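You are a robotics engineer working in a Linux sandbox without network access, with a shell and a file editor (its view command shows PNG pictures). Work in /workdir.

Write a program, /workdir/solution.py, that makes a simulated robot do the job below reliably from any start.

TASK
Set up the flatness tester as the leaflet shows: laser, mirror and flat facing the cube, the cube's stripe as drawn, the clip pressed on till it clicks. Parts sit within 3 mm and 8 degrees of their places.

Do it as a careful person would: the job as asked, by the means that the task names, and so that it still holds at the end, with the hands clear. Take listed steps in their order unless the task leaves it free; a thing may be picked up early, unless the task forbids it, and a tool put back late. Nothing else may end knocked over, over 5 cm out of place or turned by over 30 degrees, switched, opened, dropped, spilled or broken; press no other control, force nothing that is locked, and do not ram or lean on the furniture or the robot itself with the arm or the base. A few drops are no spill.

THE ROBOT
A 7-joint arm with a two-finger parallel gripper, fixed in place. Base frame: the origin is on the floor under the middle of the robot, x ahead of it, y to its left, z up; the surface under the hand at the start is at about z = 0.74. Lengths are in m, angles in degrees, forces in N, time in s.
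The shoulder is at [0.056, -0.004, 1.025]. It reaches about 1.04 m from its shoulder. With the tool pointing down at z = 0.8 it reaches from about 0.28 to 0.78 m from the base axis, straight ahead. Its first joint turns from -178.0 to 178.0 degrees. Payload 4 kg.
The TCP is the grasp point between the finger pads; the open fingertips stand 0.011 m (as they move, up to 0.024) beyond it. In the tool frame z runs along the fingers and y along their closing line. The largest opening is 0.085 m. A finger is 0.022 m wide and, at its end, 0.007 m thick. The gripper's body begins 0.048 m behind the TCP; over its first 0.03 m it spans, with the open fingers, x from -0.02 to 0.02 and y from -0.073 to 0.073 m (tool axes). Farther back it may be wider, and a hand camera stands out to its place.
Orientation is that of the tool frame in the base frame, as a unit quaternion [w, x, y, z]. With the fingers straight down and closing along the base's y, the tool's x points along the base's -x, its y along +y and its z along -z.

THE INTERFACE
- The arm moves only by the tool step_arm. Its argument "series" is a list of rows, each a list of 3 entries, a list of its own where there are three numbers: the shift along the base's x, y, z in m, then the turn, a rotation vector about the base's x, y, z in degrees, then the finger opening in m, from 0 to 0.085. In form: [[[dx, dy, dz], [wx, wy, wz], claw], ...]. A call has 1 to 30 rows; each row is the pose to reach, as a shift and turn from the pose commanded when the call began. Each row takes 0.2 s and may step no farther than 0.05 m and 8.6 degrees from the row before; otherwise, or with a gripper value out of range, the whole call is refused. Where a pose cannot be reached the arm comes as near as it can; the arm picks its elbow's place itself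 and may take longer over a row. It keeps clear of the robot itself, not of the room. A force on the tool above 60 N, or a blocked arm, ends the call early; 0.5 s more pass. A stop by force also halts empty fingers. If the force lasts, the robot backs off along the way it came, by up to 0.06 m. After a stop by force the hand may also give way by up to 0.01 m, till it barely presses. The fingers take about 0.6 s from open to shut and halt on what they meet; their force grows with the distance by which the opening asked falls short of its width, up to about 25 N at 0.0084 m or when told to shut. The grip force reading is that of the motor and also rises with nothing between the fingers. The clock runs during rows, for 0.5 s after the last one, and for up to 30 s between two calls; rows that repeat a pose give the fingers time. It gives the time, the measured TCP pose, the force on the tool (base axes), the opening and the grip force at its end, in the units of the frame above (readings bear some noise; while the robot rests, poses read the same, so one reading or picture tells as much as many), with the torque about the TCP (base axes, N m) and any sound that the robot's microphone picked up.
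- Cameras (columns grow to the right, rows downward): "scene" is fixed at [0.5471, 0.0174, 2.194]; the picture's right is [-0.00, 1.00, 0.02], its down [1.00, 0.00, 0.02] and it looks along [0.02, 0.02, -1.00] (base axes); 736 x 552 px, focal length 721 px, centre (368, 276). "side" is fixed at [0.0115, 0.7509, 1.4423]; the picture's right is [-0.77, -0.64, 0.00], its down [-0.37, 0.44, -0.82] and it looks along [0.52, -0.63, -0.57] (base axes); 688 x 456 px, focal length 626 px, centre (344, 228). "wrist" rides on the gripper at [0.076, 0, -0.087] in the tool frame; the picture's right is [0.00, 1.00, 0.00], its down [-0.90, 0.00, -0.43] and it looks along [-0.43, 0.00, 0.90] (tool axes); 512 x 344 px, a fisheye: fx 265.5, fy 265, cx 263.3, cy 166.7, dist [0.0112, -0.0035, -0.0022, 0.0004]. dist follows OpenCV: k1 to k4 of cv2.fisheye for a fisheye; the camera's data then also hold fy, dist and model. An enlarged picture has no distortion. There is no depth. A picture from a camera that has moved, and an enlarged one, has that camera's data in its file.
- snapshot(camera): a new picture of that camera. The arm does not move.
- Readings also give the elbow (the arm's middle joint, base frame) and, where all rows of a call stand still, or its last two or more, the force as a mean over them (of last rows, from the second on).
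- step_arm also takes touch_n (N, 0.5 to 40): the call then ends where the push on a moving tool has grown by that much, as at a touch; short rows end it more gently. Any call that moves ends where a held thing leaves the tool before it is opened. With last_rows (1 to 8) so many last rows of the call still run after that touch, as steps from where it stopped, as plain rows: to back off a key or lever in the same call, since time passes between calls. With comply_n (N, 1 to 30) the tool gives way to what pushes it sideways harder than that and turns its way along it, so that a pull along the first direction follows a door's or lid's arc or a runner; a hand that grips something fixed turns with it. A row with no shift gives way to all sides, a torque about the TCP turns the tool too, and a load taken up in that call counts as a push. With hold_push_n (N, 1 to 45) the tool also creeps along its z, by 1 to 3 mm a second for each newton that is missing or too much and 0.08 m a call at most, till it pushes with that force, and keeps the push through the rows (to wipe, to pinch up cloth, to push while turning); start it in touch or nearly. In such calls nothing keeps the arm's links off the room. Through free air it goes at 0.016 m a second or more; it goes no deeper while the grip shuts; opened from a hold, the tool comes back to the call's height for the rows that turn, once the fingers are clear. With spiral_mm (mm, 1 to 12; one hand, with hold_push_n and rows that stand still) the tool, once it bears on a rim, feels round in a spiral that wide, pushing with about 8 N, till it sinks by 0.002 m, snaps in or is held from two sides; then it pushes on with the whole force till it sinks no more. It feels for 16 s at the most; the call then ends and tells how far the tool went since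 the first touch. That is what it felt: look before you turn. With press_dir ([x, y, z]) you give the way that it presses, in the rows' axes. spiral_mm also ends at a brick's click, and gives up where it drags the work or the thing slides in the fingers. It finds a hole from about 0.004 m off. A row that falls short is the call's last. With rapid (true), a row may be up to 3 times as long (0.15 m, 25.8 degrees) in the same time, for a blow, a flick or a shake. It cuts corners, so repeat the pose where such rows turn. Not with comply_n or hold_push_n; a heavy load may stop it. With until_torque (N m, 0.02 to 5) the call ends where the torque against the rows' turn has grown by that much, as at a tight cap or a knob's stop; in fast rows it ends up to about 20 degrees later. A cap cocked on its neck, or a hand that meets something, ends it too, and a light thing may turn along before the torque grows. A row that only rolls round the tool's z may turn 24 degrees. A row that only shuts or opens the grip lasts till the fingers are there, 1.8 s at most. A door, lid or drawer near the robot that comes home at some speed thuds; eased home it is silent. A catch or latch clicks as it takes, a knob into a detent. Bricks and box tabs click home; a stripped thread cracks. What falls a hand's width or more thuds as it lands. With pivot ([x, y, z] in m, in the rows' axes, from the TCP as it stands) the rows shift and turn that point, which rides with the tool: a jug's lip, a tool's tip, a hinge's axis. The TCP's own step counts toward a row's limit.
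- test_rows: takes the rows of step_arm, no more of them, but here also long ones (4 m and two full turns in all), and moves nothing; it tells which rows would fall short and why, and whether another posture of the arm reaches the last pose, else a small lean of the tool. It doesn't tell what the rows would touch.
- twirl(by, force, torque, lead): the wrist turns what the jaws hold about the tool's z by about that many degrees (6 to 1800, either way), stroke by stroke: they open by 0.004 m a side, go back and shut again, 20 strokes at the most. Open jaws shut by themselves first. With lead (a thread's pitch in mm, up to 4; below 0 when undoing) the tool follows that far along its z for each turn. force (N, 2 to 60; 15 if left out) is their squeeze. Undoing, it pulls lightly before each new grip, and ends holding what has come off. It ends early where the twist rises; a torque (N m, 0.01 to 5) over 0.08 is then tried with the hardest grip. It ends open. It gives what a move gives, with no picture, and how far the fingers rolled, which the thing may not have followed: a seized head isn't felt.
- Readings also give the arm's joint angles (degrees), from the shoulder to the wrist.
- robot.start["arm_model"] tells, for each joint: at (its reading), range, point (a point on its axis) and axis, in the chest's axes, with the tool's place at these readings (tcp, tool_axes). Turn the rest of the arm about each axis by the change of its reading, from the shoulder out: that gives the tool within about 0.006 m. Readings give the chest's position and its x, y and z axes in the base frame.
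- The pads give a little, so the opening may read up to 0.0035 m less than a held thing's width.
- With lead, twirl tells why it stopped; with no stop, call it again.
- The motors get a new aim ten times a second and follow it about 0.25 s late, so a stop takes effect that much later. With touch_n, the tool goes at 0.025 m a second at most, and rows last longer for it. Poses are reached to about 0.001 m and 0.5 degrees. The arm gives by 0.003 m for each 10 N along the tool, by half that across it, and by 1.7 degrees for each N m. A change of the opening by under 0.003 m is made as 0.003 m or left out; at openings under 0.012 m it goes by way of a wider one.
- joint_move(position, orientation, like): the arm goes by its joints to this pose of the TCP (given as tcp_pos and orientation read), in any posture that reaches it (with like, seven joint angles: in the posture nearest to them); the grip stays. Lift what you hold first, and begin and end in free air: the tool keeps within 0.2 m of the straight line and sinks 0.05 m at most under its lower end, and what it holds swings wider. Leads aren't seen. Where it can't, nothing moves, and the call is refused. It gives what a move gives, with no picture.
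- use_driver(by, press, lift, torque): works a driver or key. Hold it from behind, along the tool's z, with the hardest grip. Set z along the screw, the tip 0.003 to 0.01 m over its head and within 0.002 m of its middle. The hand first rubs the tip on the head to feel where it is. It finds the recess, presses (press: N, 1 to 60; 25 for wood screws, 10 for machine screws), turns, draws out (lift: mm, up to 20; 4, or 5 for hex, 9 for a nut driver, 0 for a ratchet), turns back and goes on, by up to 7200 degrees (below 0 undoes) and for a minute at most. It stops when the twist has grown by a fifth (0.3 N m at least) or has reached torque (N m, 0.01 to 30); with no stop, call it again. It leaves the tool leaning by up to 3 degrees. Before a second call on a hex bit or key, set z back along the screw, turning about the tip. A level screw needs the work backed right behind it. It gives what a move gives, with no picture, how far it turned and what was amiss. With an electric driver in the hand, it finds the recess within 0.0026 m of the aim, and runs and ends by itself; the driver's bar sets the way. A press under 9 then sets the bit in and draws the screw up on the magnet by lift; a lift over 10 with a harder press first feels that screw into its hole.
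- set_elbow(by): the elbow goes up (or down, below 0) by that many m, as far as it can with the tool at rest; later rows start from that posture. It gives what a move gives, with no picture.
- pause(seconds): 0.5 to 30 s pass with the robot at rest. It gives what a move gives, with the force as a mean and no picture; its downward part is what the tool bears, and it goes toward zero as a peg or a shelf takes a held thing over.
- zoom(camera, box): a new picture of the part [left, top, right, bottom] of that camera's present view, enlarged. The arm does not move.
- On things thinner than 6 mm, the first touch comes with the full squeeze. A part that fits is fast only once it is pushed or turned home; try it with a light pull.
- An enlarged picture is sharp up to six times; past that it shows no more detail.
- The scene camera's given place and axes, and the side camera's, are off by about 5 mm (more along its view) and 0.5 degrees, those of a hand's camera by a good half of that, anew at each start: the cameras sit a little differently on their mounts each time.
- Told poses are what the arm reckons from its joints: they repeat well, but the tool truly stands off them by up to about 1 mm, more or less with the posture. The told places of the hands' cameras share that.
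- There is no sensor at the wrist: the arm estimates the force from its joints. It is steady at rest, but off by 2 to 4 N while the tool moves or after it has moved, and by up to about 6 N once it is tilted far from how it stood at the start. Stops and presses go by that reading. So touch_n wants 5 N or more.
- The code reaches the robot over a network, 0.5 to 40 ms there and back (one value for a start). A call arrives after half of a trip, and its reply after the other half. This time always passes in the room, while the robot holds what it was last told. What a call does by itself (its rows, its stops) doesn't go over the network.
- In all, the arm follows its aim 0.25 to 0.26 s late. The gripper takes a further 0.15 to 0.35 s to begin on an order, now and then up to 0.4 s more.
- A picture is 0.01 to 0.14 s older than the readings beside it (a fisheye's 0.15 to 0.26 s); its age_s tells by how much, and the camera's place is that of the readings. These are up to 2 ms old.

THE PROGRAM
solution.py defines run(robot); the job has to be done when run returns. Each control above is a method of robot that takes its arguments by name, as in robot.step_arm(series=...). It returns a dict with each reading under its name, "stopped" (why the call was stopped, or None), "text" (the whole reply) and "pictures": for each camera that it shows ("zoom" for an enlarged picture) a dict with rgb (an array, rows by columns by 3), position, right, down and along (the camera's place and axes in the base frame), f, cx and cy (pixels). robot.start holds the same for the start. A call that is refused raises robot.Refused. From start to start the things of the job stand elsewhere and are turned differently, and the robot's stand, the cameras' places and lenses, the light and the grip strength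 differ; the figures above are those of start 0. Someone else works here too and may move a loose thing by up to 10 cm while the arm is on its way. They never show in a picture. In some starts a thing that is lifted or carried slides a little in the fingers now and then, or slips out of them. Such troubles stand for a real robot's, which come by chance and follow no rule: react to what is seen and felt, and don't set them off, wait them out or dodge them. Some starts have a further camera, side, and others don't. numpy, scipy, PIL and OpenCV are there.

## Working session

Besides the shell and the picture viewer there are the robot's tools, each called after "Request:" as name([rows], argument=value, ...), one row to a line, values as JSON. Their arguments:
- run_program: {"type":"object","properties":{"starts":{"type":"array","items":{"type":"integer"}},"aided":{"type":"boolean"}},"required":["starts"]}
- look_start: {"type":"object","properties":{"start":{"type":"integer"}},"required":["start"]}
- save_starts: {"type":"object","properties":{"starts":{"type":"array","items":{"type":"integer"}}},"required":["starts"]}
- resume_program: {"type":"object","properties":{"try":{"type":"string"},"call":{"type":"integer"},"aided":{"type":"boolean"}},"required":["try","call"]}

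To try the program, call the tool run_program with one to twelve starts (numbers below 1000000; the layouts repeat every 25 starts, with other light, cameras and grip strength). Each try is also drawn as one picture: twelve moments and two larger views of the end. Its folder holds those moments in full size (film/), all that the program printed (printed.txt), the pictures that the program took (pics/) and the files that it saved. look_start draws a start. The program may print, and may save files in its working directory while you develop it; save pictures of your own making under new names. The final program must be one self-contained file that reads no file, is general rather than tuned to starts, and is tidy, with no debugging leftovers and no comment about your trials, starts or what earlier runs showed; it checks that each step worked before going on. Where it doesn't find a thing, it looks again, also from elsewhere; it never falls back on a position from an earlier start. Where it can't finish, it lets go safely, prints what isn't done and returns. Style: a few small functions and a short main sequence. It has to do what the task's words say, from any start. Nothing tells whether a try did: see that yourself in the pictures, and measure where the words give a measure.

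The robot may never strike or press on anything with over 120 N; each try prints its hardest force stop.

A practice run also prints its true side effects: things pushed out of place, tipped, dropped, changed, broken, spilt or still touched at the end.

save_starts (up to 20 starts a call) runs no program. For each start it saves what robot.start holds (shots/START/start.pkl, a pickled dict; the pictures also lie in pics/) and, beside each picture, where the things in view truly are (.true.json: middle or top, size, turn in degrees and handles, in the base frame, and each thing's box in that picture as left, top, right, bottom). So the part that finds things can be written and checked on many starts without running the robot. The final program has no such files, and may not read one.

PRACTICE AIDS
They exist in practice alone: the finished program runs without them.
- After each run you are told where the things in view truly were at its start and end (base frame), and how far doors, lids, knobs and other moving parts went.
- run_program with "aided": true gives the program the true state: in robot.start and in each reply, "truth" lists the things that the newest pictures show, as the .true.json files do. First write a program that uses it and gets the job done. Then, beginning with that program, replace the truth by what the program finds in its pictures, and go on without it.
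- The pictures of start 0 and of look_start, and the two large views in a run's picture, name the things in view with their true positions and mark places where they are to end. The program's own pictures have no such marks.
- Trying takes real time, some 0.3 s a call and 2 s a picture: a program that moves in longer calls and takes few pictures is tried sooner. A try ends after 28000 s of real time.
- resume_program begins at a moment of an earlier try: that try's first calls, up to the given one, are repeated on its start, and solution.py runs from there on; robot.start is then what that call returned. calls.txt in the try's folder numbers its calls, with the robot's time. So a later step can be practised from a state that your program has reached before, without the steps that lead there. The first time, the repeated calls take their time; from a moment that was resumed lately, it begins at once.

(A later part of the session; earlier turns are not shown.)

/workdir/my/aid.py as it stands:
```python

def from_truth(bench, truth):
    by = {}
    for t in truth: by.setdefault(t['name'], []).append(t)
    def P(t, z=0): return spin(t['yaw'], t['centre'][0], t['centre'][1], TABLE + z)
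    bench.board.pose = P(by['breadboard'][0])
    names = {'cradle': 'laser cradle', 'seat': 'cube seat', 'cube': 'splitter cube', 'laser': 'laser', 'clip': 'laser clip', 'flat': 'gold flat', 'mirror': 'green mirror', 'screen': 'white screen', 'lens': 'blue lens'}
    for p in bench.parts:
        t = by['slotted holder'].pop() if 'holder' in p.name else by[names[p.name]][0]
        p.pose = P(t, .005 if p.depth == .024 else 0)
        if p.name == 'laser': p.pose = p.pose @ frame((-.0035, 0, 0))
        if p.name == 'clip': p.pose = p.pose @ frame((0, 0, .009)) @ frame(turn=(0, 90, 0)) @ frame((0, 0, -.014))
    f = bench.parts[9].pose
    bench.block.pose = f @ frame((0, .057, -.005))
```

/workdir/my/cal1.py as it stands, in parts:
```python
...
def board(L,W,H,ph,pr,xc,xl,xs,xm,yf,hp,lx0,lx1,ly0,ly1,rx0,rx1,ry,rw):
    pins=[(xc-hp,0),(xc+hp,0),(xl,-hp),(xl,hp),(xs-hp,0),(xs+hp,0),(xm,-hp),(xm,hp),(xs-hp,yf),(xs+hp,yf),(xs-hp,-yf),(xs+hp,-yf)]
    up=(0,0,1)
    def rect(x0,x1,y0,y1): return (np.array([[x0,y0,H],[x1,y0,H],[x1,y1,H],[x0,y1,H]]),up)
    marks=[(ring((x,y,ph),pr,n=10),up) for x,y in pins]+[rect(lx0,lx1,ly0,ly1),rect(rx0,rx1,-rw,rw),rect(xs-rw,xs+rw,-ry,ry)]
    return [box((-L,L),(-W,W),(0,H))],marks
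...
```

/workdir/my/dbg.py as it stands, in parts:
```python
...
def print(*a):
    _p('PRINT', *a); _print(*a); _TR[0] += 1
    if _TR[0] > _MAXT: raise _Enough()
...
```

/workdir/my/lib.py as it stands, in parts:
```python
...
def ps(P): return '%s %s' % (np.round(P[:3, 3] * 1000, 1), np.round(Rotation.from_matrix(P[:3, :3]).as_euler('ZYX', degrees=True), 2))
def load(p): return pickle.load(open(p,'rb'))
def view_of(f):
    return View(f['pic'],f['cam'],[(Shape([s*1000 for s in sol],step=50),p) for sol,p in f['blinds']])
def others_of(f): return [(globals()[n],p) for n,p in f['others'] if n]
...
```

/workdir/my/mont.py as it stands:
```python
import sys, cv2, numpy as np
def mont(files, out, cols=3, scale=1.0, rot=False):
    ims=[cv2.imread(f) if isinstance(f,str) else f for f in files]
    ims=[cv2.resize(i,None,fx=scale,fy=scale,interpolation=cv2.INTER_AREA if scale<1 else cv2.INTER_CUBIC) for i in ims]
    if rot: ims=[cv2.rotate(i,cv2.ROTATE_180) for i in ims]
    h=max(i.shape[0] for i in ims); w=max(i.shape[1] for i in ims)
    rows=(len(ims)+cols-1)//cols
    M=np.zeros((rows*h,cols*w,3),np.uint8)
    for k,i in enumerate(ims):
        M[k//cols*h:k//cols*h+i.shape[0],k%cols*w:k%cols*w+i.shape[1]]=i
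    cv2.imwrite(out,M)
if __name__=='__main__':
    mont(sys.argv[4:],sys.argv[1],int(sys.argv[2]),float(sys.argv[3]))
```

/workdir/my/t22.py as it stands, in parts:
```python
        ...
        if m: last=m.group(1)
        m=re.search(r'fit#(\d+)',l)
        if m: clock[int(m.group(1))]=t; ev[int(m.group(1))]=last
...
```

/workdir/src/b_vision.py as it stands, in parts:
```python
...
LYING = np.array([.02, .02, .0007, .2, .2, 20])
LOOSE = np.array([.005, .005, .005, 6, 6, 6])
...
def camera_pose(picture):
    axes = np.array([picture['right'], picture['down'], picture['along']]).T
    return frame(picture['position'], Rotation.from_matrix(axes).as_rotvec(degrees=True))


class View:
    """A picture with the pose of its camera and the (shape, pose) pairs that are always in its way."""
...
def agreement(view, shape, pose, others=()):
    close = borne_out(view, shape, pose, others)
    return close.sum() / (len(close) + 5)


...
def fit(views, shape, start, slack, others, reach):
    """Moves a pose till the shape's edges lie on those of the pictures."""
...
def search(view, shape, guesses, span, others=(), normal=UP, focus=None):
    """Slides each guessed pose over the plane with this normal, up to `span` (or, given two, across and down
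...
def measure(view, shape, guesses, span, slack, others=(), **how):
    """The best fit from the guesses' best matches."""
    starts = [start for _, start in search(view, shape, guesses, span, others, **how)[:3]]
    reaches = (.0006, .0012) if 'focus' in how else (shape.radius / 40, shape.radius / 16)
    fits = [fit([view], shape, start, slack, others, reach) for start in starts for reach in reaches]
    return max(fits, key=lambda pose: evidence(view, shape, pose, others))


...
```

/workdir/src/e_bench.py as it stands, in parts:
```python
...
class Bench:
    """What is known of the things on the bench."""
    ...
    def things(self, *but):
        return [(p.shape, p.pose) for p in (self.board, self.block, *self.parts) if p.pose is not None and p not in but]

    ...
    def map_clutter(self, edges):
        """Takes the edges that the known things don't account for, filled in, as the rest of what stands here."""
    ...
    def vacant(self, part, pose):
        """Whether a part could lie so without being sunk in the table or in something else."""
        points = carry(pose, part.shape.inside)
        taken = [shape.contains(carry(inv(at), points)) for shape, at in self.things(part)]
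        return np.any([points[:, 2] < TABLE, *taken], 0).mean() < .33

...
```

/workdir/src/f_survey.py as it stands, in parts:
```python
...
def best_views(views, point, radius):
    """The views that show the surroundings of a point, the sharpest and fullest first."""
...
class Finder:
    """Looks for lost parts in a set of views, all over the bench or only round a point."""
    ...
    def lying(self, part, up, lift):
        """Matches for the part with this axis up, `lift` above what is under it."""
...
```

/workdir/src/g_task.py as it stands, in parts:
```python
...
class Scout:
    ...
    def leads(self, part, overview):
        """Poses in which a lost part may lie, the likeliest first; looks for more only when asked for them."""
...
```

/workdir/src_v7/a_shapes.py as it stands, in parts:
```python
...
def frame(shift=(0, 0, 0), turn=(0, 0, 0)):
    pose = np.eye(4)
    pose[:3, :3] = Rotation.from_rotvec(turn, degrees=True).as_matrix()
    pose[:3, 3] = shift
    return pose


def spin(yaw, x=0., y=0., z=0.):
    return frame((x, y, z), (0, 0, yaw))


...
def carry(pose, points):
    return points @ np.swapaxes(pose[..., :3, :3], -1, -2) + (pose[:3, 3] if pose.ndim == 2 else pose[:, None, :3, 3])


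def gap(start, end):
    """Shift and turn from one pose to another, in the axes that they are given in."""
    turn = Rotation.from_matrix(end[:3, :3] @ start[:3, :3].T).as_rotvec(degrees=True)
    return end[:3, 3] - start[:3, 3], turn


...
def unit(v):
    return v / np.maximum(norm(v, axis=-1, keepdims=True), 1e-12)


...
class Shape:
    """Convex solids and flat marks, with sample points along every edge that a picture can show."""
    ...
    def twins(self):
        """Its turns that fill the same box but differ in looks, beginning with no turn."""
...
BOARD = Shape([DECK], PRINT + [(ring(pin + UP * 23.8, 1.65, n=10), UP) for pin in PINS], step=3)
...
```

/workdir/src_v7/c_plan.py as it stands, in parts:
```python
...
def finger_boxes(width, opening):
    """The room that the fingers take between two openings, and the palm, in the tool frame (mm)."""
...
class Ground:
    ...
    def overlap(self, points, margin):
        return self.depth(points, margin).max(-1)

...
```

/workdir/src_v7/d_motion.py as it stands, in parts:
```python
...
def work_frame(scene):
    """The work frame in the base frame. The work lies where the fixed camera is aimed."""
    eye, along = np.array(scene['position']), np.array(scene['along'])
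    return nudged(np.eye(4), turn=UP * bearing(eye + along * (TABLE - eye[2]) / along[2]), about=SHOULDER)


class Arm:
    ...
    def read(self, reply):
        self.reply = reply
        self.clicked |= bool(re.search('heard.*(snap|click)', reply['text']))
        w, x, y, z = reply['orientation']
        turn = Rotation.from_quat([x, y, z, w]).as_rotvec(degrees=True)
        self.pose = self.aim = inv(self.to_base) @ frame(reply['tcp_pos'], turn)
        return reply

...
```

```bash
cd /workdir; cat > my/vw.py <<'E'
def run_views(run):
    R='/workdir/runs/'+run+'/'; F=load(R+'fits.pkl'); e=load(R+'end.pkl')
    sc=sorted(glob.glob(R+'pics/*scene.json'))
    to_base=work_frame(json.load(open(sc[0]))) if sc else np.eye(4)
    f=F[-1]; fix=inv(camera_pose(f['pic']))@to_base@f['cam']; sh=Shape(finger_boxes(.087,.085),step=50)
    def get(n):
        p=glob.glob(R+'pics/%03d_*.json'%n)[0]; pic=json.load(open(p)); pic['rgb']=cv2.imread(p[:-4]+'png')[...,::-1].copy()
        cam=inv(to_base)@camera_pose(pic)@fix
        return View(pic,cam,[(sh,cam@inv(e['mount']))])
    return get
def bench_of(parts):
    b=Bench()
    for p in (b.board,b.block,*b.parts): p.pose=parts[p.name][0]; p.fitted=parts[p.name][2]
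    return b
def survey_views(s): return [View(d['pic'],d['cam'],[(Shape([x*1000 for x in d['fingers']],step=50),d['tool'])]) for d in s['views']]
E
cat > my/t3.py <<'E'
exec(open('/workdir/my/lib.py').read()); exec(open('/workdir/my/vw.py').read())
get=run_views('040_start7000'); views=[get(n) for n in (483,485,487)]
s1,s2=load('runs/040_start7000/survey1.pkl'),load('runs/040_start7000/survey2.pkl')
b=bench_of(s2['parts']); part=next(p for p in b.parts if p.name=='mirror holder'); part.pose=None
b.map_clutter(s1['edges'])
true=np.array([.633,-.1235,.762]); shape=part.shape; others=b.things(part)
fd=Finder(views,b,np.array([.643,-.178,.76]))
turns=Rotation.create_group('I')
ups=np.unique(np.vstack([turns.apply(unit(v)) for v in ([0,0,1.],[0,1,1.618034],[1,1,1.])]).round(3),axis=0); print(len(ups))
ups=[u for u in ups if (u[0],u[1])>=(0,0)]; print(len(ups))
t=time.time(); found=[]
for up in ups:
    poses=fd.lying(part,up,0.); poses=[p for p in poses if b.vacant(part,p)]
    r=[i for i,p in enumerate(poses) if norm((carry(p,shape.middle)-true)[:2])<.02]
    print(up,len(poses),r,'%.0f'%(time.time()-t),flush=True)
    found+=[(up,i,p) for i,p in enumerate(poses[:16])]
pickle.dump(found,open('my/t3.pkl','wb'))
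E
OMP_NUM_THREADS=1 python3 my/t3.py
```

```text
62
32
[ 0.  0. -1.] 66 [10, 17, 30, 33] 2
[0. 0. 1.] 53 [1, 2, 17, 27] 4
[ 0.    0.53 -0.85] 68 [0, 16, 20, 34] 7
[-0.    0.53  0.85] 63 [0, 1] 10
[ 0.    0.93 -0.36] 63 [0, 1, 32] 14
[-0.    0.93  0.36] 58 [0, 1] 17
[0. 1. 0.] 51 [0, 1] 20
[ 0.31 -0.81 -0.5 ] 69 [9, 10, 24, 40] 24
[ 0.31 -0.81  0.5 ] 61 [0, 4] 27
[ 0.31  0.81 -0.5 ] 60 [1, 3, 10, 17, 24] 30
[0.31 0.81 0.5 ] 64 [0, 2] 34
[ 0.36  0.   -0.93] 69 [29, 39] 37
[ 0.36 -0.    0.93] 58 [23, 25] 40
[ 0.5  -0.31 -0.81] 90 [5, 21, 42, 64] 44
[ 0.5  -0.31  0.81] 60 [16, 22] 47
[ 0.5   0.31 -0.81] 74 [13, 22, 33, 37, 54] 51
[0.5  0.31 0.81] 65 [30, 32, 33, 51] 55
[ 0.53 -0.85  0.  ] 63 [1, 2] 58
[0.53 0.85 0.  ] 50 [2, 5] 62
[ 0.58 -0.58 -0.58] 75 [36, 44, 64, 73] 65
[ 0.58 -0.58  0.58] 77 [4, 12, 65] 69
[ 0.58  0.58 -0.58] 68 [35, 37] 72
[0.58 0.58 0.58] 61 [2, 10, 48] 76
[ 0.81 -0.5  -0.31] 78 [19, 29] 80
[ 0.81 -0.5   0.31] 63 [8, 11] 83
[ 0.81  0.5  -0.31] 66 [24, 25, 34] 87
[0.81 0.5  0.31] 64 [6, 7] 91
[ 0.85  0.   -0.53] 74 [0, 39] 94
[0.85 0.   0.53] 73 [0, 5, 14] 98
[ 0.93 -0.36  0.  ] 69 [3, 4, 38, 39] 102
[ 0.93  0.36 -0.  ] 71 [2, 12, 13, 22] 105
[1. 0. 0.] 52 [0, 1] 109
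```

```bash
cd /workdir; cat > my/t4.py <<'E'
exec(open('/workdir/my/t3.py').read().split('turns=')[0])
def support2(views, part, pose, others, reaches=(5,12)):
    shape = part.shape
    best = best_views(views, carry(pose, shape.middle), shape.radius)[:4]
    if not best: return 0., pose
    for r in reaches: pose = fit(best, shape, pose, 2*LOOSE, others, shape.radius / r)
    total = sum(agreement(view, shape, fit([view], shape, pose, LYING / 20, others, 0), others) for view in best)
    return total / (len(best) + .3), pose
ground=b.ground(part); found=[]
for up in part.sides:
    poses=[p for p in fd.lying(part,up,0.) if ground.overlap(carry(p,shape.middle)[None],0)<.065 and b.vacant(part,p)][:16]
    found+=[(up,i,p) for i,p in enumerate(poses)]
def show(found,f,n=8):
    t=time.time(); r=sorted([(f(views,part,p,others),up,i) for up,i,p in found],key=lambda a:-a[0][0]); print('time %.0f'%(time.time()-t),len(found))
    for k,((s,p),up,i) in enumerate(r):
        d=norm((carry(p,shape.middle)-true)[:2])
        if k<n or (d<.02 and k<30): print(k,'%.2f'%s,up,i,'TRUE' if d<.02 else '',np.round(carry(p,shape.middle)*1000),'up',p[2,:3],len(best_views(views, carry(p, shape.middle), shape.radius)))
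show(found,support); show(found,support2)
f2=[f for f in load('my/t3.pkl') if f[1]<4]
show(f2,support2)
E
OMP_NUM_THREADS=1 python3 my/t4.py
```

```text
time 4 64
0 0.41 [0. 1. 0.] 0 TRUE [ 634. -121.  751.] up [0. 1. 0.] 3
1 0.41 [0. 1. 0.] 1 TRUE [ 634. -121.  751.] up [0. 1. 0.] 3
2 0.37 [0. 1. 0.] 4  [ 596. -311.  769.] up [0. 1. 0.] 3
3 0.36 [0. 1. 0.] 5  [ 587. -314.  769.] up [ 0.  1. -0.] 3
4 0.34 [-0. -0. -1.] 12  [ 723. -212.  757.] up [-0.   -0.01 -1.  ] 3
5 0.34 [0. 1. 0.] 11  [ 547. -310.  771.] up [0.01 1.   0.  ] 2
6 0.33 [0. 1. 0.] 2  [ 609. -298.  768.] up [-0.  1. -0.] 3
7 0.30 [-0. -0. -1.] 1  [ 747. -128.  757.] up [ 0. -0. -1.] 3
time 8 64
0 0.48 [0. 1. 0.] 0 TRUE [ 634. -122.  752.] up [0.05 0.99 0.16] 3
1 0.42 [0. 1. 0.] 2  [ 605. -303.  760.] up [-0.04  0.99  0.1 ] 3
2 0.41 [0. 1. 0.] 6  [ 536. -317.  758.] up [-0.18  0.98  0.04] 2
3 0.40 [0. 1. 0.] 1 TRUE [ 636. -121.  756.] up [-0.    1.    0.01] 3
4 0.40 [0. 1. 0.] 11  [ 537. -316.  759.] up [0.17 0.98 0.04] 2
5 0.39 [0. 1. 0.] 5  [ 589. -312.  776.] up [ 0.02  1.   -0.01] 3
6 0.36 [1. 0. 0.] 9  [ 725. -199.  762.] up [ 1.    0.04 -0.01] 3
7 0.35 [-0. -0. -1.] 12  [ 722. -215.  760.] up [ 0.11 -0.02 -0.99] 3
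12 0.30 [-0. -0. -1.] 10 TRUE [ 638. -115.  751.] up [-0.12  0.15 -0.98] 3
time 18 128
0 0.65 [ 0.53 -0.85  0.  ] 2 TRUE [ 632. -119.  759.] up [ 0.29 -0.9   0.32] 3
1 0.65 [-0.    0.93  0.36] 0 TRUE [ 632. -119.  759.] up [-0.29  0.9   0.32] 3
2 0.65 [ 0.31 -0.81  0.5 ] 0 TRUE [ 632. -119.  759.] up [ 0.29 -0.9   0.32] 3
3 0.64 [-0.    0.93  0.36] 1 TRUE [ 632. -119.  759.] up [-0.29  0.9   0.32] 3
4 0.48 [0. 1. 0.] 0 TRUE [ 634. -122.  752.] up [0.05 0.99 0.16] 3
5 0.42 [0. 1. 0.] 2  [ 605. -303.  760.] up [-0.04  0.99  0.1 ] 3
6 0.42 [-0.    0.53  0.85] 1 TRUE [ 633. -121.  762.] up [-0.14  0.91  0.39] 3
7 0.41 [ 0.    0.93 -0.36] 0 TRUE [ 636. -120.  757.] up [-0.1   1.    0.01] 3
8 0.40 [0. 1. 0.] 1 TRUE [ 636. -121.  756.] up [-0.    1.    0.01] 3
11 0.35 [ 0.    0.93 -0.36] 1 TRUE [ 637. -121.  755.] up [ 0.03  0.99 -0.1 ] 3
13 0.33 [ 0.53 -0.85  0.  ] 1 TRUE [ 626. -116.  766.] up [ 0.32 -0.94 -0.1 ] 3
16 0.30 [0.31 0.81 0.5 ] 0 TRUE [ 635. -124.  765.] up [0.15 0.94 0.32] 3
20 0.29 [0.31 0.81 0.5 ] 2 TRUE [ 635. -124.  765.] up [0.28 0.91 0.32] 3
```

```bash
cd /workdir; cat > my/t5.py <<'E'
exec(open('/workdir/my/t3.py').read().split('turns=')[0])
for n in (480,483,485,487,489): v=get(n); print(n,ps(v.blinds[0][1]))
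b2=bench_of(s1['parts']); first={}
for f in load('runs/040_start7000/fits.pkl'):
    if f['caller']=='best': break
    if f['caller']=='locate' and f['score']>.6: first[tuple(np.round(f['pose'][:2,3]/.02))]=f
b2.things=lambda *but:[(globals()[f['name']],f['pose']) for f in first.values()]+[(BOARD,b.board.pose)]
b2.map_clutter(s1['edges']); b.clutter=b2.clutter
print(b.ground(part).overlap(true[None],0))
for p in fd.leads(part,part.sides): print(ps(p), np.round(carry(p,shape.middle)*1000))
E
python3 my/t5.py; sed -n 113,135p runs/040_start7000/log.txt | cut -c1-200
```

```text
480 [490.4 -68.5 946.8] [ -29.93    9.96 -179.77]
483 [ 644.7 -195.1  928.8] [-79.92   9.94 179.86]
485 [ 631.9 -173.6  929.9] [-20.31  -0.18 179.9 ]
487 [ 657.3 -164.8  929.5] [  39.9     9.99 -179.88]
489 [ 577.9 -305.3  843.4] [ -50.39    0.02 -179.99]
-0.021999990463256847
[ 650.9 -117.8  751.2] [-78.45  -0.12  90.  ] [ 634. -121.  751.]
[ 650.9 -117.8  751.2] [-78.43  -0.12  89.99] [ 634. -121.  751.]
[ 612.3 -316.3  769.4] [-106.45   -0.13   90.  ] [ 596. -311.  769.]
[ 581.4 -329.7  769.4] [160.95  -0.15  90.02] [ 587. -314.  769.]
[1303] LOOK_AROUND
[1307]    mv8 [598.4 -94.2 930.2] [110   0   0] e [-0.4 -0.5  0.2] 0.2 F [0.9, -1.8, -0.2] w84.8 J [ 18  38  14  76 -10  68 -53] t861  
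[1314]    mv11 [ 590.8 -102.8  929.8] [170   0   0] e [-0.3  0.1 -0.2] 0.2 F [3.2, -0.4, -0.6] w84.8 J [ 9 37  0 76  0 67  1] t864  
[1321]    mv11 [ 595.5 -114.8  930. ] [-130    0    0] e [ 0.3 -0.6  0. ] 0.3 F [2.4, -0.3, -0.4] w84.8 J [  0  39 -15  74  10  68  54] t866  
[1325] IDENTIFY cube
[1334]    mv24 [610.8 -95.8 843.9] [80  0  0] e [ 0.2 -0.4 -0.3] 0.2 F [0.0, -1.9, -1.8] w84.8 J [ 24  46  24  79 -20  59 -75] t875  
[1335]  fit#30 locate CUBE score 0.23/-44 [ 602.  -116.7  757.2] [-51.7   0.1  -0.4] moved [-6.5 -9.5  0.6] [-0.2  0.2  0.1]
[1337]  fit#31 lean CUBE score 0.47/53 [ 605.3 -114.3  762.7] [-51.8  -0.5  10.7] moved [1.3 1.1 5.3] [ 6.4 -9.1 -0.1]
[1337]  -> identify False [ 608.6 -107.2  756.6] [128.2   0.1  -0.1] 
[1337] IDENTIFY cube
[1340]    mv3 [593.5 -71.1 843.6] [80  0  0] e [ 0.1 -0.3 -0.1] 0.3 F [2.4, -1.9, -1.2] w84.8 J [ 27  44  24  84 -20  56 -77] t877  
[1342]  fit#32 locate CUBE score 0.16/-75 [580.2 -87.9 755.9] [38.4  0.3  0.3] moved [-11.1  -5.4  -0.2] [  -0.5    0.1 -179.8]
[1343]  fit#33 lean CUBE score 0.39/23 [583.7 -86.7 763. ] [ 38.5 -10.2   4.5] moved [ 2.3 -0.9  6.9] [ 9.9 -5.5  0.4]
[1343]  -> identify False [591.3 -82.6 756.1] [38.3  0.  -0. ] 
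[1343] IDENTIFY cube
[1348]    mv16 [577.2 137.2 827.6] [-180    0    0] e [0.1 0.8 0.2] 0.1 F [3.8, -2.0, -0.7] w84.8 J [ 34  43  -2  85   2  52 -16] t883  
[1350]  fit#34 locate CUBE score 0.28/-20 [603.9 145.4 740.7] [-138.7    0.    -0. ] moved [14.8  9.1  0.9] [ 0.1 -0.1 -1.7]
[1351]  fit#35 lean CUBE score 0.44/46 [598.3 148.7 732.1] [-137.3   -1.8   -7.8] moved [-4.2  2.3 -8.8] [4.6 6.6 1.3]
[1351]  -> identify False [589.1 136.3 739.8] [43.  -0.1 -0.1] 
[1351] IDENTIFY cube
[1355]    mv7 [536.3 -33.8 843.4] [170   0   0] e [-0.3 -0.   0.4] 0.1 F [1.5, -0.5, -2.9] w84.8 J [16 36  0 97  0 47 -6] t886  
[1357]  fit#36 locate CUBE score 0.21/-47 [560.9 -38.  755.2] [38.4  0.3  0. ] moved [12.5 -2.1 -0.2] [  0.4   0.3 179.6]
[1358]  fit#37 lean CUBE score 0.39/27 [564.4 -39.6 768.2] [37.6 -1.8  3.4] moved [ 3.6 -2.4 13. ] [ 4.   0.4 -0.7]
```

```bash
cd /workdir; cat > my/t6.py <<'E'
exec(open('/workdir/my/lib.py').read())
R='/workdir/runs/040_start7000/'; F=load(R+'fits.pkl')
to_base=work_frame(json.load(open(sorted(glob.glob(R+'pics/*scene.json'))[0])))
last=None
for f in F[6::4]:
    fix=inv(camera_pose(f['pic']))@to_base@f['cam']
    print(f['n'],f['caller'],ps(fix))
E
python3 my/t6.py; cat runs/040_start7000/pics/259_scene.json; cat shots/0/pics/*scene.json 2>/dev/null | head -c 400
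```

```text
7 locate [ 0.4 -5.4 -3.4] [ 0.36 -0.01 -0.25]
11 locate [ 2.1 -3.8 -2.6] [ 0.34 -0.05 -0.2 ]
15 locate [ 2.3 -4.  -2.5] [ 0.34 -0.06 -0.15]
19 lean [ 1.9 -4.7 -3.2] [ 0.36 -0.07 -0.22]
23 lean [ 1.9 -4.3 -2.8] [ 0.42 -0.09 -0.16]
27 locate [ 1.6 -4.5 -3.1] [ 0.28 -0.11 -0.2 ]
31 lean [-0.7 -4.6 -3.2] [ 0.41 -0.03 -0.27]
35 lean [ 1.7 -4.4 -2.9] [ 0.36 -0.08 -0.14]
39 lean [-0.4 -4.9 -2.2] [ 0.36 -0.01 -0.28]
43 lean [ 2.2 -3.9 -2.7] [ 0.38 -0.04 -0.14]
47 lean [-0.3 -4.9 -2.8] [ 0.38 -0.09 -0.35]
51 lean [ 1.7 -4.6 -3. ] [ 0.43 -0.11 -0.22]
55 lean [-0.1 -2.3 -1.6] [ 0.46  0.08 -0.21]
59 locate [ 2.1 -4.5 -3.2] [ 0.35 -0.06 -0.22]
63 locate [-0.1 -4.8 -3.2] [ 0.35  0.03 -0.3 ]
67 locate [-0.9 -4.5 -2.8] [ 0.4  -0.02 -0.26]
71 lean [ 0.6 -5.  -3.5] [ 0.39 -0.07 -0.27]
75 locate [ 2.5 -3.3 -2.8] [ 0.41 -0.03 -0.1 ]
79 best [-267.8 -979.4   86. ] [ -23.53   48.58 -146.26]
83 locate [-0.8 -3.6 -2.2] [ 0.47  0.09 -0.26]
87 locate [ 2.3 -3.5 -2.6] [ 0.37  0.02 -0.18]
91 lean [ 0.5 -4.8 -3.1] [ 0.41 -0.08 -0.28]
95 lean [ 0.5 -5.1 -3.4] [ 0.33 -0.07 -0.32]
99 lean [ 2.1 -3.6 -2.4] [ 0.42 -0.06 -0.18]
103 locate [ 1.4 -5.4 -3. ] [ 0.34 -0.03 -0.27]
107 sight_board [ 1.4 -4.7 -3.7] [ 0.33 -0.15 -0.13]
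111 locate [ 2.2 -3.1 -2.3] [ 0.39 -0.07 -0.12]
115 locate [ 2.5 -3.2 -2.3] [ 0.4  -0.03 -0.08]
119 locate [ 2.  -2.2 -2.1] [ 0.33 -0.04 -0.05]
123 locate [ 1.6 -2.3 -1.8] [ 0.4   0.04 -0.17]
127 lean [ 1.8 -4.7 -3.3] [ 0.32 -0.05 -0.25]
131 lean [ 2.6 -4.  -2.7] [ 0.39 -0.11 -0.19]
135 sight_board [ 2.  -4.9 -2.9] [ 0.43 -0.08 -0.19]
139 locate [ 1.8 -4.4 -3. ] [ 0.36  0.01 -0.18]
143 locate [-1.  -3.8 -2.2] [ 0.39 -0.01 -0.24]
147 locate [ 2.2 -4.3 -2.9] [ 0.3  -0.14 -0.16]
151 locate [ 1.7 -4.5 -3.1] [ 0.39 -0.04 -0.2 ]
155 locate [ 2.4 -4.2 -2.5] [ 0.35 -0.03 -0.22]
159 locate [ 2.4 -3.8 -2.6] [ 0.29 -0.07 -0.09]
{"position": [0.528, -0.049, 1.8299], "right": [0.9182, 0.3961, 0.0], "down": [0.3891, -0.9019, -0.1878], "along": [-0.0744, 0.1724, -0.9822], "f": 497.9, "cx": 368.0, "cy": 276.0, "age_s": 0.041}{"position": [0.5471, 0.0174, 2.194], "right": [-0.0004, 0.9998, 0.0217], "down": [0.9999, 0.0, 0.0164], "along": [0.0164, 0.0217, -0.9996], "f": 720.9, "cx": 368.0, "cy": 276.0, "age_s": 0.107}
```

```bash
cd /workdir; cat > my/t6.py <<'E'
exec(open('/workdir/my/lib.py').read())
for run in sys.argv[1:]:
    R='/workdir/runs/'+run+'/'; F=[f for f in load(R+'fits.pkl') if f['caller']!='best']
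    T=np.array([f['blinds'][0][1] for f in F]); C=np.array([camera_pose(f['pic']) for f in F])
    def res(x):
        E=inv(frame(x[:3],x[3:6])@T@M0@frame(x[6:9],x[9:12]))@C
        return np.c_[E[:,:3,3]*1000, Rotation.from_matrix(E[:,:3,:3]).as_rotvec(degrees=True)*5]
    sc=sorted(glob.glob(R+'pics/*scene.json')); B=work_frame(json.load(open(sc[0]))) if sc else np.eye(4)
    M0=inv(B@T[0])@C[0]; x0=np.r_[B[:3,3],Rotation.from_matrix(B[:3,:3]).as_rotvec(degrees=True),np.zeros(6)]
    x=least_squares(lambda x:res(x).ravel(),x0).x
    print(run,ps(B),ps(frame(x[:3],x[3:6])),'rms before',res(x0).std(0),'after',res(x).std(0),'max',abs(res(x)).max(0))
E
python3 my/t6.py 040_start7000 028_start147
```

```text
040_start7000 [  3.7 -20.8   0. ] [20.26  0.    0.  ] [  2.4 -20.9   0.5] [20.26  0.02 -0.07] rms before [1.01 0.94 0.51 0.4  0.3  0.22] after [0.17 0.21 0.22 0.24 0.23 0.2 ] max [0.39 0.59 0.58 0.65 0.58 0.51]
028_start147 [40.4 56.7  0. ] [-70.96   0.     0.  ] [38.5 55.8  0.5] [-70.97   0.    -0.03] rms before [0.89 1.21 0.56 0.27 0.27 0.26] after [0.17 0.18 0.17 0.23 0.24 0.26] max [0.38 0.54 0.42 0.57 0.59 0.67]
```

```bash
cd /workdir; python3 - <<'E'
s=open('my/vw.py').read()
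a=s.index("    f=F[-1]"); b=s.index("    def get(n)")
s=s[:a]+'''    F=[f for f in F if f['caller']!='best'][10:]; sh=Shape(finger_boxes(.087,.085),step=50)
    T=np.array([f['cam'] for f in F]); C=np.array([camera_pose(f['pic']) for f in F])
    def res(x):
        E=inv(T)@inv(frame(x[:3],x[3:6]))@C@frame(x[6:9],x[9:12])
        return np.c_[E[:,:3,3]*1000, Rotation.from_matrix(E[:,:3,:3]).as_rotvec(degrees=True)*5].ravel()
    x=least_squares(res,np.r_[to_base[:3,3],Rotation.from_matrix(to_base[:3,:3]).as_rotvec(degrees=True),np.zeros(6)]).x
    to_base,fix=frame(x[:3],x[3:6]),frame(x[6:9],x[9:12])
'''+s[b:]
open('my/vw.py','w').write(s)
E
OMP_NUM_THREADS=1 python3 my/t5.py; OMP_NUM_THREADS=1 python3 my/t4.py
```

```text
480 [491.  -68.8 947.2] [ -29.85   10.   -179.79]
483 [ 646.2 -195.4  929.1] [-79.85  10.02 179.81]
485 [ 632.2 -173.9  930. ] [-20.24  -0.16 179.88]
487 [ 657.1 -166.2  929.8] [  39.98    9.95 -179.92]
489 [ 578.9 -305.3  843.4] [-50.33   0.07 179.96]
-0.021999990463256847
[ 730.2 -190.1  764. ] [161.6  -88.92 -89.98] [ 725. -206.  764.]
[ 722.2 -213.9  774. ] [-108.61    0.   -179.45] [ 722. -214.  757.]
[ 650.8 -119.2  751.2] [-78.31  -0.12  89.99] [ 634. -123.  751.]
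[ 581.7 -330.2  769.3] [160.9   -0.16  90.03] [ 587. -314.  769.]
time 5 64
0 0.37 [1. 0. 0.] 8  [ 725. -206.  764.] up [ 1.   -0.02  0.  ] 3
1 0.36 [-0. -0. -1.] 12  [ 722. -214.  757.] up [-0.   -0.01 -1.  ] 3
2 0.36 [0. 1. 0.] 0 TRUE [ 634. -123.  751.] up [0. 1. 0.] 3
3 0.35 [0. 1. 0.] 5  [ 587. -314.  769.] up [ 0.  1. -0.] 3
4 0.34 [0. 1. 0.] 4  [ 596. -312.  769.] up [0. 1. 0.] 3
5 0.32 [0. 1. 0.] 14  [ 547. -311.  771.] up [0.01 1.   0.  ] 2
6 0.32 [0. 1. 0.] 2  [ 609. -299.  768.] up [-0.  1. -0.] 3
7 0.32 [-0. -0. -1.] 4  [ 739. -150.  757.] up [-0.  0. -1.] 3
time 10 64
0 0.49 [0. 1. 0.] 1 TRUE [ 631. -123.  754.] up [0.04 0.95 0.32] 3
1 0.46 [0. 1. 0.] 0 TRUE [ 634. -123.  753.] up [0.06 0.98 0.19] 3
2 0.42 [0. 1. 0.] 2  [ 606. -303.  762.] up [-0.04  0.99  0.1 ] 3
3 0.40 [1. 0. 0.] 8  [ 724. -205.  760.] up [ 1.    0.07 -0.01] 3
4 0.40 [0. 1. 0.] 14  [ 539. -316.  761.] up [0.15 0.99 0.05] 2
5 0.37 [0. 1. 0.] 5  [ 587. -315.  770.] up [ 0.09  0.99 -0.11] 2
6 0.36 [0. 0. 1.] 14  [ 558. -293.  764.] up [ 0.   -0.05  1.  ] 3
7 0.32 [-0. -0. -1.] 13 TRUE [ 640. -121.  757.] up [-0.1   0.15 -0.98] 3
28 0.25 [1. 0. 0.] 0 TRUE [ 632. -115.  757.] up [ 1.   -0.01 -0.1 ] 3
time 21 128
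0 0.65 [ 0.31 -0.81  0.5 ] 0 TRUE [ 634. -120.  761.] up [ 0.3  -0.92  0.25] 3
1 0.63 [ 0.53 -0.85  0.  ] 2 TRUE [ 634. -120.  761.] up [ 0.3  -0.93  0.22] 3
2 0.63 [-0.    0.93  0.36] 1 TRUE [ 634. -120.  761.] up [-0.3   0.93  0.22] 3
3 0.63 [-0.    0.93  0.36] 0 TRUE [ 634. -120.  761.] up [-0.3   0.93  0.22] 3
4 0.48 [0. 1. 0.] 2  [ 606. -301.  760.] up [-0.04  1.   -0.03] 3
5 0.42 [0. 1. 0.] 0 TRUE [ 635. -123.  759.] up [-0.01  0.99  0.13] 3
6 0.42 [-0.    0.53  0.85] 1 TRUE [ 633. -123.  765.] up [-0.09  0.9   0.42] 3
7 0.40 [0. 1. 0.] 1 TRUE [ 638. -122.  760.] up [-0.09  0.99 -0.04] 3
8 0.39 [ 0.    0.93 -0.36] 0 TRUE [ 638. -122.  760.] up [-0.09  0.99 -0.04] 3
12 0.37 [ 0.    0.93 -0.36] 1 TRUE [ 638. -122.  761.] up [-0.04  1.   -0.02] 3
15 0.33 [0.31 0.81 0.5 ] 0 TRUE [ 637. -125.  770.] up [0.09 0.95 0.3 ] 3
19 0.32 [ 0.53 -0.85  0.  ] 1 TRUE [ 626. -117.  768.] up [ 0.31 -0.94 -0.13] 3
```

```bash
cd /workdir; ls runs/*/fits.pkl | wc -l; ls runs/*/fits.pkl | sed 's/runs.//; s/.fits.pkl//' | tr '\n' ' '; cat > my/t7.py <<'E'
exec(open('/workdir/my/lib.py').read()); import re,os
for R in sys.argv[1:]:
    R=R.rstrip('/')+'/'
    if not os.path.exists(R+'fits.pkl') or not os.path.exists(R+'log.txt'): continue
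    F={f['n']:f for f in load(R+'fits.pkl')}; cur=None
    for l in open(R+'log.txt'):
        if 'IDENTIFY' in l: cur=[]; name=l.split('IDENTIFY')[1].strip()
        elif cur is not None and 'fit#' in l: cur.append(F.get(int(re.search(r'fit#(\d+)',l)[1])))
        elif cur is not None and '-> identify' in l:
            if 'True' in l and all(cur):
                v=[float(x) for x in re.findall(r'-?\d+\.?\d*',l.split('True')[1])]
                pose=np.eye(4); pose[:3,3]=np.array(v[:3])/1000; pose[:3,:3]=Rotation.from_euler('ZYX',v[3:6],degrees=True).as_matrix()
                fs=[f for f in cur if f['caller']=='locate']; views=[view_of(f) for f in fs]; shape=globals()[fs[0]['name']]; o=others_of(fs[0])
                j=fit(views,shape,pose,LOOSE,o,.003)
                a=[agreement(w,shape,fit([w],shape,j,LYING/20,o,0),o) for w in views]
                a0=[agreement(w,shape,fit([w],shape,pose,LYING/20,o,0),o) for w in views]
                print('%.2f %.2f'%(np.mean(a),np.mean(a0)),R[5:-1],name.replace(' ','_'),'#%d'%fs[0]['n'],np.round(a,2),np.round(a0,2),'tilt %.0f'%np.degrees(np.arccos(abs(pose[2,:3]).max())),'moved %.1f %.1f'%(1000*norm(carry(j,shape.middle)-carry(pose,shape.middle)),norm(gap(pose,j)[1])),flush=True)
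            cur=None
E
export OMP_NUM_THREADS=1 OPENBLAS_NUM_THREADS=1
(python3 my/t7.py runs/02[0-6]_* > my/id1.txt 2>&1 &); python3 my/t7.py runs/02[7-9]_* runs/03* runs/04* > my/id2.txt 2>&1; sleep 5; wait; wc -l my/id?.txt; sort -n my/id1.txt my/id2.txt | head -50
```

```text
79
007_start0 008_start0 011_start1 011_start10 011_start11 011_start2 011_start3 011_start4 011_start5 011_start6 011_start7 011_start8 011_start9 013_start0 013_start11 013_start3 013_start4 013_start5 013_start6 014_start0 014_start3 015_start0 015_start3 016_start3 017_start3 018_start1 018_start10 018_start11 018_start2 018_start29 018_start7 018_start8 018_start9 019_start1 019_start10 019_start11 019_start3 020_start25 020_start27 020_start28 020_start30 020_start31 020_start32 020_start33 020_start36 023_start26 023_start27 023_start28 023_start29 023_start34 023_start35 023_start55 023_start57 028_start147 028_start39 028_start47 029_start147 029_start39 029_start47 029_start72 032_start72 033_start64 033_start67 033_start69 033_start72 033_start73 033_start97 034_start75 034_start76 034_start77 034_start79 034_start81 034_start83 034_start84 034_start85 034_start87 034_start88 034_start90 040_start7000   228 my/id1.txt
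  413 my/id2.txt
  641 total
  print('%.2f %.2f'%(np.mean(a),np.mean(a0)),R[5:-1],name.replace(' ','_'),'#%d'%fs[0]['n'],np.round(a,2),np.round(a0,2),'tilt %.0f'%np.degrees(np.arccos(abs(pose[2,:3]).max())),'moved %.1f %.1f'%(1000*norm(carry(j,shape.middle)-carry(pose,shape.middle)),norm(gap(pose,j)[1])),flush=True)
/workdir/my/t7.py:17: RuntimeWarning: invalid value encountered in arccos
0.34 0.34 040_start7000 mirror #157 [0.11 0.57] [0.08 0.6 ] tilt 25 moved 0.4 1.2
0.38 0.39 040_start7000 mirror_holder #96 [0.21 0.55] [0.21 0.56] tilt 9 moved 0.2 0.1
0.38 0.51 034_start79 mirror_holder #34 [0.3  0.47] [0.22 0.8 ] tilt 0 moved 0.5 1.9
0.42 0.56 023_start27 lens_holder #34 [0.25 0.59] [0.22 0.89] tilt 0 moved 2.1 0.7
0.42 0.90 029_start147 mirror #12 [0.25 0.59] [0.92 0.89] tilt 0 moved 2.3 0.5
0.43 0.50 023_start34 flat_holder #32 [0.34 0.52] [0.18 0.83] tilt 0 moved 2.0 1.3
0.44 0.47 034_start84 cradle #22 [0.42 0.47] [0.15 0.79] tilt 0 moved 2.8 1.4
0.44 0.50 023_start26 laser #19 [0.25 0.63] [0.17 0.83] tilt 0 moved 2.2 2.1
0.46 0.54 029_start39 cradle #25 [0.39 0.53] [0.19 0.88] tilt 0 moved 1.8 1.3
0.46 0.59 020_start28 laser #64 [0.4  0.51] [0.42 0.77] tilt 0 moved 1.4 1.2
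0.47 0.48 023_start26 lens_holder #51 [0.46 0.47] [0.23 0.73] tilt 0 moved 2.7 0.6
0.48 0.46 020_start33 mirror_holder #35 [0.26 0.7 ] [0.26 0.67] tilt 0 moved 1.5 1.1
0.48 0.49 040_start7000 mirror_holder #128 [0.31 0.66] [0.28 0.71] tilt 9 moved 1.1 0.1
0.48 0.51 028_start147 flat_holder #28 [0.34 0.62] [0.26 0.77] tilt 0 moved 1.8 0.6
0.48 0.54 028_start39 lens_holder #85 [0.26 0.69] [0.34 0.74] tilt 0 moved 0.9 1.1
0.49 0.51 023_start27 lens #16 [0.34 0.65] [0.12 0.91] tilt 0 moved 3.6 0.4
0.49 0.52 020_start33 screen_holder #37 [0.5  0.48] [0.38 0.66] tilt 0 moved 2.7 1.2
0.49 0.52 023_start55 cradle #25 [0.35 0.64] [0.21 0.83] tilt 0 moved 1.5 1.5
0.50 0.44 034_start84 mirror_holder #30 [0.46 0.55] [0.17 0.71] tilt 0 moved 2.3 1.1
0.50 0.57 028_start47 mirror #11 [0.28 0.73] [0.22 0.92] tilt 0 moved 2.7 0.4
0.50 0.59 023_start29 mirror_holder #31 [0.53 0.46] [0.34 0.84] tilt 0 moved 2.8 1.6
0.51 0.55 023_start28 laser #21 [0.26 0.75] [0.35 0.75] tilt 0 moved 0.2 0.2
0.51 0.65 023_start26 clip #25 [0.46 0.57] [0.42 0.89] tilt 0 moved 2.8 2.5
0.52 0.51 034_start84 flat #9 [0.4  0.64] [0.08 0.93] tilt 0 moved 4.2 0.4
0.52 0.54 028_start39 lens_holder #36 [0.21 0.83] [0.23 0.84] tilt 0 moved 0.2 0.2
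0.52 0.56 034_start88 lens_holder #36 [0.17 0.86] [0.25 0.87] tilt 0 moved 0.2 0.1
0.52 0.66 023_start28 screen_holder #33 [0.45 0.58] [0.48 0.85] tilt 0 moved 2.4 0.9
0.52 0.66 029_start147 laser #20 [0.37 0.66] [0.45 0.88] tilt 0 moved 1.7 1.8
0.52 0.82 040_start7000 lens_holder #67 [0.57 0.47] [0.86 0.77] tilt 0 moved 1.1 1.2
0.53 0.46 020_start25 cube #24 [0.34 0.73] [0.14 0.79] tilt 0 moved 3.6 0.8
0.53 0.51 020_start32 screen #14 [0.51 0.55] [0.17 0.85] tilt 0 moved 4.2 0.8
0.53 0.54 033_start72 mirror #12 [0.21 0.84] [0.22 0.86] tilt 0 moved 0.2 0.1
0.53 0.56 033_start67 flat_holder #31 [0.4  0.65] [0.32 0.8 ] tilt 0 moved 2.1 1.4
0.53 0.56 040_start7000 seat #18 [0.58 0.48] [0.59 0.53] tilt 0 moved 0.5 0.9
0.53 0.58 020_start30 screen_holder #32 [0.34 0.72] [0.42 0.73] tilt 0 moved 0.4 0.4
0.54 0.51 023_start26 flat_holder #27 [0.56 0.51] [0.25 0.76] tilt 0 moved 3.3 0.5
0.54 0.52 020_start33 flat_holder #140 [0.33 0.75] [0.31 0.72] tilt 0 moved 0.3 0.3
0.54 0.54 023_start29 seat #19 [0.43 0.65] [0.21 0.88] tilt 0 moved 1.9 1.1
0.55 0.49 029_start39 flat_holder #31 [0.41 0.68] [0.17 0.82] tilt 0 moved 1.5 1.9
0.55 0.57 023_start28 mirror_holder #31 [0.62 0.48] [0.39 0.74] tilt 0 moved 1.9 0.7
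0.56 0.56 023_start27 clip #26 [0.45 0.67] [0.33 0.8 ] tilt 0 moved 1.3 2.7
0.56 0.57 034_start83 flat_holder #30 [0.62 0.51] [0.31 0.82] tilt 0 moved 2.4 0.8
0.56 0.76 033_start73 cradle #21 [0.49 0.62] [0.69 0.84] tilt 0 moved 1.4 1.4
0.57 0.51 034_start84 screen #14 [0.55 0.59] [0.19 0.84] tilt 0 moved 3.3 0.6
0.57 0.55 020_start30 cube #24 [0.64 0.51] [0.24 0.87] tilt 0 moved 0.9 1.4
0.57 0.58 033_start97 lens_holder #33 [0.3  0.84] [0.31 0.85] tilt 0 moved 0.3 0.1
0.57 0.58 034_start90 screen_holder #36 [0.56 0.59] [0.39 0.78] tilt 0 moved 1.9 1.3
0.57 0.59 028_start47 lens_holder #33 [0.35 0.79] [0.33 0.85] tilt 0 moved 1.0 0.8
```

```bash
cd /workdir; python3 - <<'E'
s=open('my/t7.py').read()
a=s.index("                j=fit(views"); b=s.index("            cur=None\n",a)
s=s[:a]+'''                st=fs[-1]['start']; tw=TW.setdefault(fs[0]['name'],None)
                if tw is None: tw=TW[fs[0]['name']]=shape.twins()
                mv=1000*norm(carry(st,shape.middle)-carry(pose,shape.middle)); rot=min(norm(gap(st,pose@t@spin(k))[1]) for t in tw for k in (0,180))
                w=views[-2]; a=agreement(w,shape,measure(w,shape,[pose],.005,LYING/5,o),o)
                print('%.2f'%a,'%.1f %.1f'%(mv,rot),R[5:-1],name.replace(' ','_'),'#%d'%fs[0]['n'],np.round([f['score'] for f in cur],2),'tilt %.0f'%np.degrees(np.arccos(min(1,abs(pose[2,:3]).max()))),flush=True)
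'''+s[b:]
open('my/t7.py','w').write(s.replace("for R in sys","TW={}\nfor R in sys"))
E
export OMP_NUM_THREADS=1 OPENBLAS_NUM_THREADS=1
python3 my/t7.py runs/02[0-6]_* > my/id1.txt 2>&1 & python3 my/t7.py runs/02[7-9]_* runs/03* runs/04* > my/id2.txt 2>&1; wait; wc -l my/id?.txt; sort -n my/id1.txt my/id2.txt | head -22; echo; sort -k2 -n -r my/id1.txt my/id2.txt | head -16; echo; sort -k3 -n -r my/id1.txt my/id2.txt | head -16
```

```text
  228 my/id1.txt
  411 my/id2.txt
  639 total
0.26 13.2 29.6 040_start7000 mirror #157 [0.41 0.77 0.35 0.61] tilt 25
0.30 16.3 22.3 040_start7000 mirror_holder #96 [0.52 0.77 0.25 0.57] tilt 9
0.36 19.1 0.9 040_start7000 mirror_holder #128 [0.31 0.69 0.55 0.72] tilt 9
0.38 1.4 0.3 020_start33 slotted_block #7 [0.83 0.8 ] tilt 0
0.39 1.3 0.2 023_start27 slotted_block #7 [0.8 0.8] tilt 0
0.46 0.5 0.4 034_start84 slotted_block #7 [0.8  0.81] tilt 0
0.47 2.5 0.3 023_start28 laser #21 [0.74 0.75] tilt 0
0.49 0.7 0.4 040_start7000 slotted_block #7 [0.84 0.44 0.81] tilt 0
0.49 2.1 0.0 020_start27 screen_holder #34 [0.77 0.87] tilt 0
0.54 1.3 0.2 033_start97 laser #19 [0.68 0.88] tilt 0
0.54 2.9 0.1 023_start26 laser #19 [0.89 0.83] tilt 0
0.55 0.3 0.2 040_start7000 laser #22 [0.56 0.57 0.6  0.6 ] tilt 0
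0.59 0.6 0.2 040_start7000 seat #18 [0.6  0.6  0.53 0.53] tilt 0
0.60 0.7 0.5 020_start32 lens_holder #34 [0.78 0.81] tilt 0
0.60 1.6 0.0 034_start90 laser #24 [0.73 0.87] tilt 0
0.61 1.6 0.1 023_start55 laser #19 [0.63 0.73 0.78] tilt 0
0.61 1.8 0.1 028_start39 lens_holder #36 [0.82 0.84] tilt 0
0.62 2.0 0.2 020_start25 laser #20 [0.8  0.85] tilt 0
0.62 2.4 0.3 034_start88 lens_holder #36 [0.77 0.87] tilt 0
0.63 1.2 0.1 020_start33 flat_holder #33 [0.73 0.74] tilt 0
0.63 1.5 0.6 020_start31 cube #27 [0.82 0.92] tilt 0
0.64 1.5 0.2 029_start72 lens_holder #47 [0.75 0.87] tilt 0

0.36 19.1 0.9 040_start7000 mirror_holder #128 [0.31 0.69 0.55 0.72] tilt 9
0.30 16.3 22.3 040_start7000 mirror_holder #96 [0.52 0.77 0.25 0.57] tilt 9
0.26 13.2 29.6 040_start7000 mirror #157 [0.41 0.77 0.35 0.61] tilt 25
0.70 7.6 0.3 028_start39 slotted_block #7 [0.81 0.71] tilt 0
0.82 7.3 0.1 033_start64 slotted_block #7 [0.82 0.74] tilt 0
0.70 7.3 0.2 033_start67 slotted_block #7 [0.8  0.75] tilt 0
0.73 6.3 0.2 034_start90 slotted_block #7 [0.8  0.73] tilt 0
0.82 6.0 0.2 029_start39 slotted_block #7 [0.83 0.72] tilt 0
0.81 6.0 0.2 023_start29 slotted_block #7 [0.74 0.81] tilt 0
0.80 5.7 0.2 034_start79 slotted_block #7 [0.82 0.73] tilt 0
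0.82 5.6 0.3 023_start57 slotted_block #7 [0.82 0.69] tilt 0
0.81 5.5 0.4 020_start31 slotted_block #7 [0.81 0.42 0.71] tilt 0
0.72 3.6 0.1 020_start33 cube #26 [0.8 0.9] tilt 0
0.64 3.1 0.2 034_start88 slotted_block #7 [0.83 0.79] tilt 0
0.69 2.9 0.1 020_start33 flat_holder #140 [0.78 0.82] tilt 0
0.54 2.9 0.1 023_start26 laser #19 [0.89 0.83] tilt 0

0.26 13.2 29.6 040_start7000 mirror #157 [0.41 0.77 0.35 0.61] tilt 25
0.30 16.3 22.3 040_start7000 mirror_holder #96 [0.52 0.77 0.25 0.57] tilt 9
0.36 19.1 0.9 040_start7000 mirror_holder #128 [0.31 0.69 0.55 0.72] tilt 9
0.84 0.8 0.8 034_start75 screen #14 [0.87 0.87] tilt 0
0.78 1.1 0.8 023_start28 screen #15 [0.8  0.82] tilt 0
0.84 0.3 0.7 034_start88 cube #26 [0.96 0.94] tilt 0
0.82 1.7 0.7 034_start81 screen #16 [0.87 0.85] tilt 0
0.82 1.3 0.7 023_start35 cube #24 [0.93 0.92] tilt 0
0.79 1.2 0.7 020_start28 screen #13 [0.84 0.8 ] tilt 0
0.79 0.7 0.7 023_start55 screen #13 [0.82 0.85] tilt 0
0.79 0.4 0.7 028_start47 cradle #21 [0.8  0.83] tilt 0
0.73 0.7 0.7 033_start97 cube #23 [0.83 0.94] tilt 1
0.90 1.8 0.6 033_start72 cube #24 [0.94 0.95] tilt 0
0.89 0.7 0.6 034_start76 cube #27 [0.9  0.88] tilt 0
0.87 0.5 0.6 034_start90 screen #18 [0.87 0.86] tilt 0
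0.86 0.9 0.6 023_start57 screen #14 [0.9  0.87] tilt 0
```

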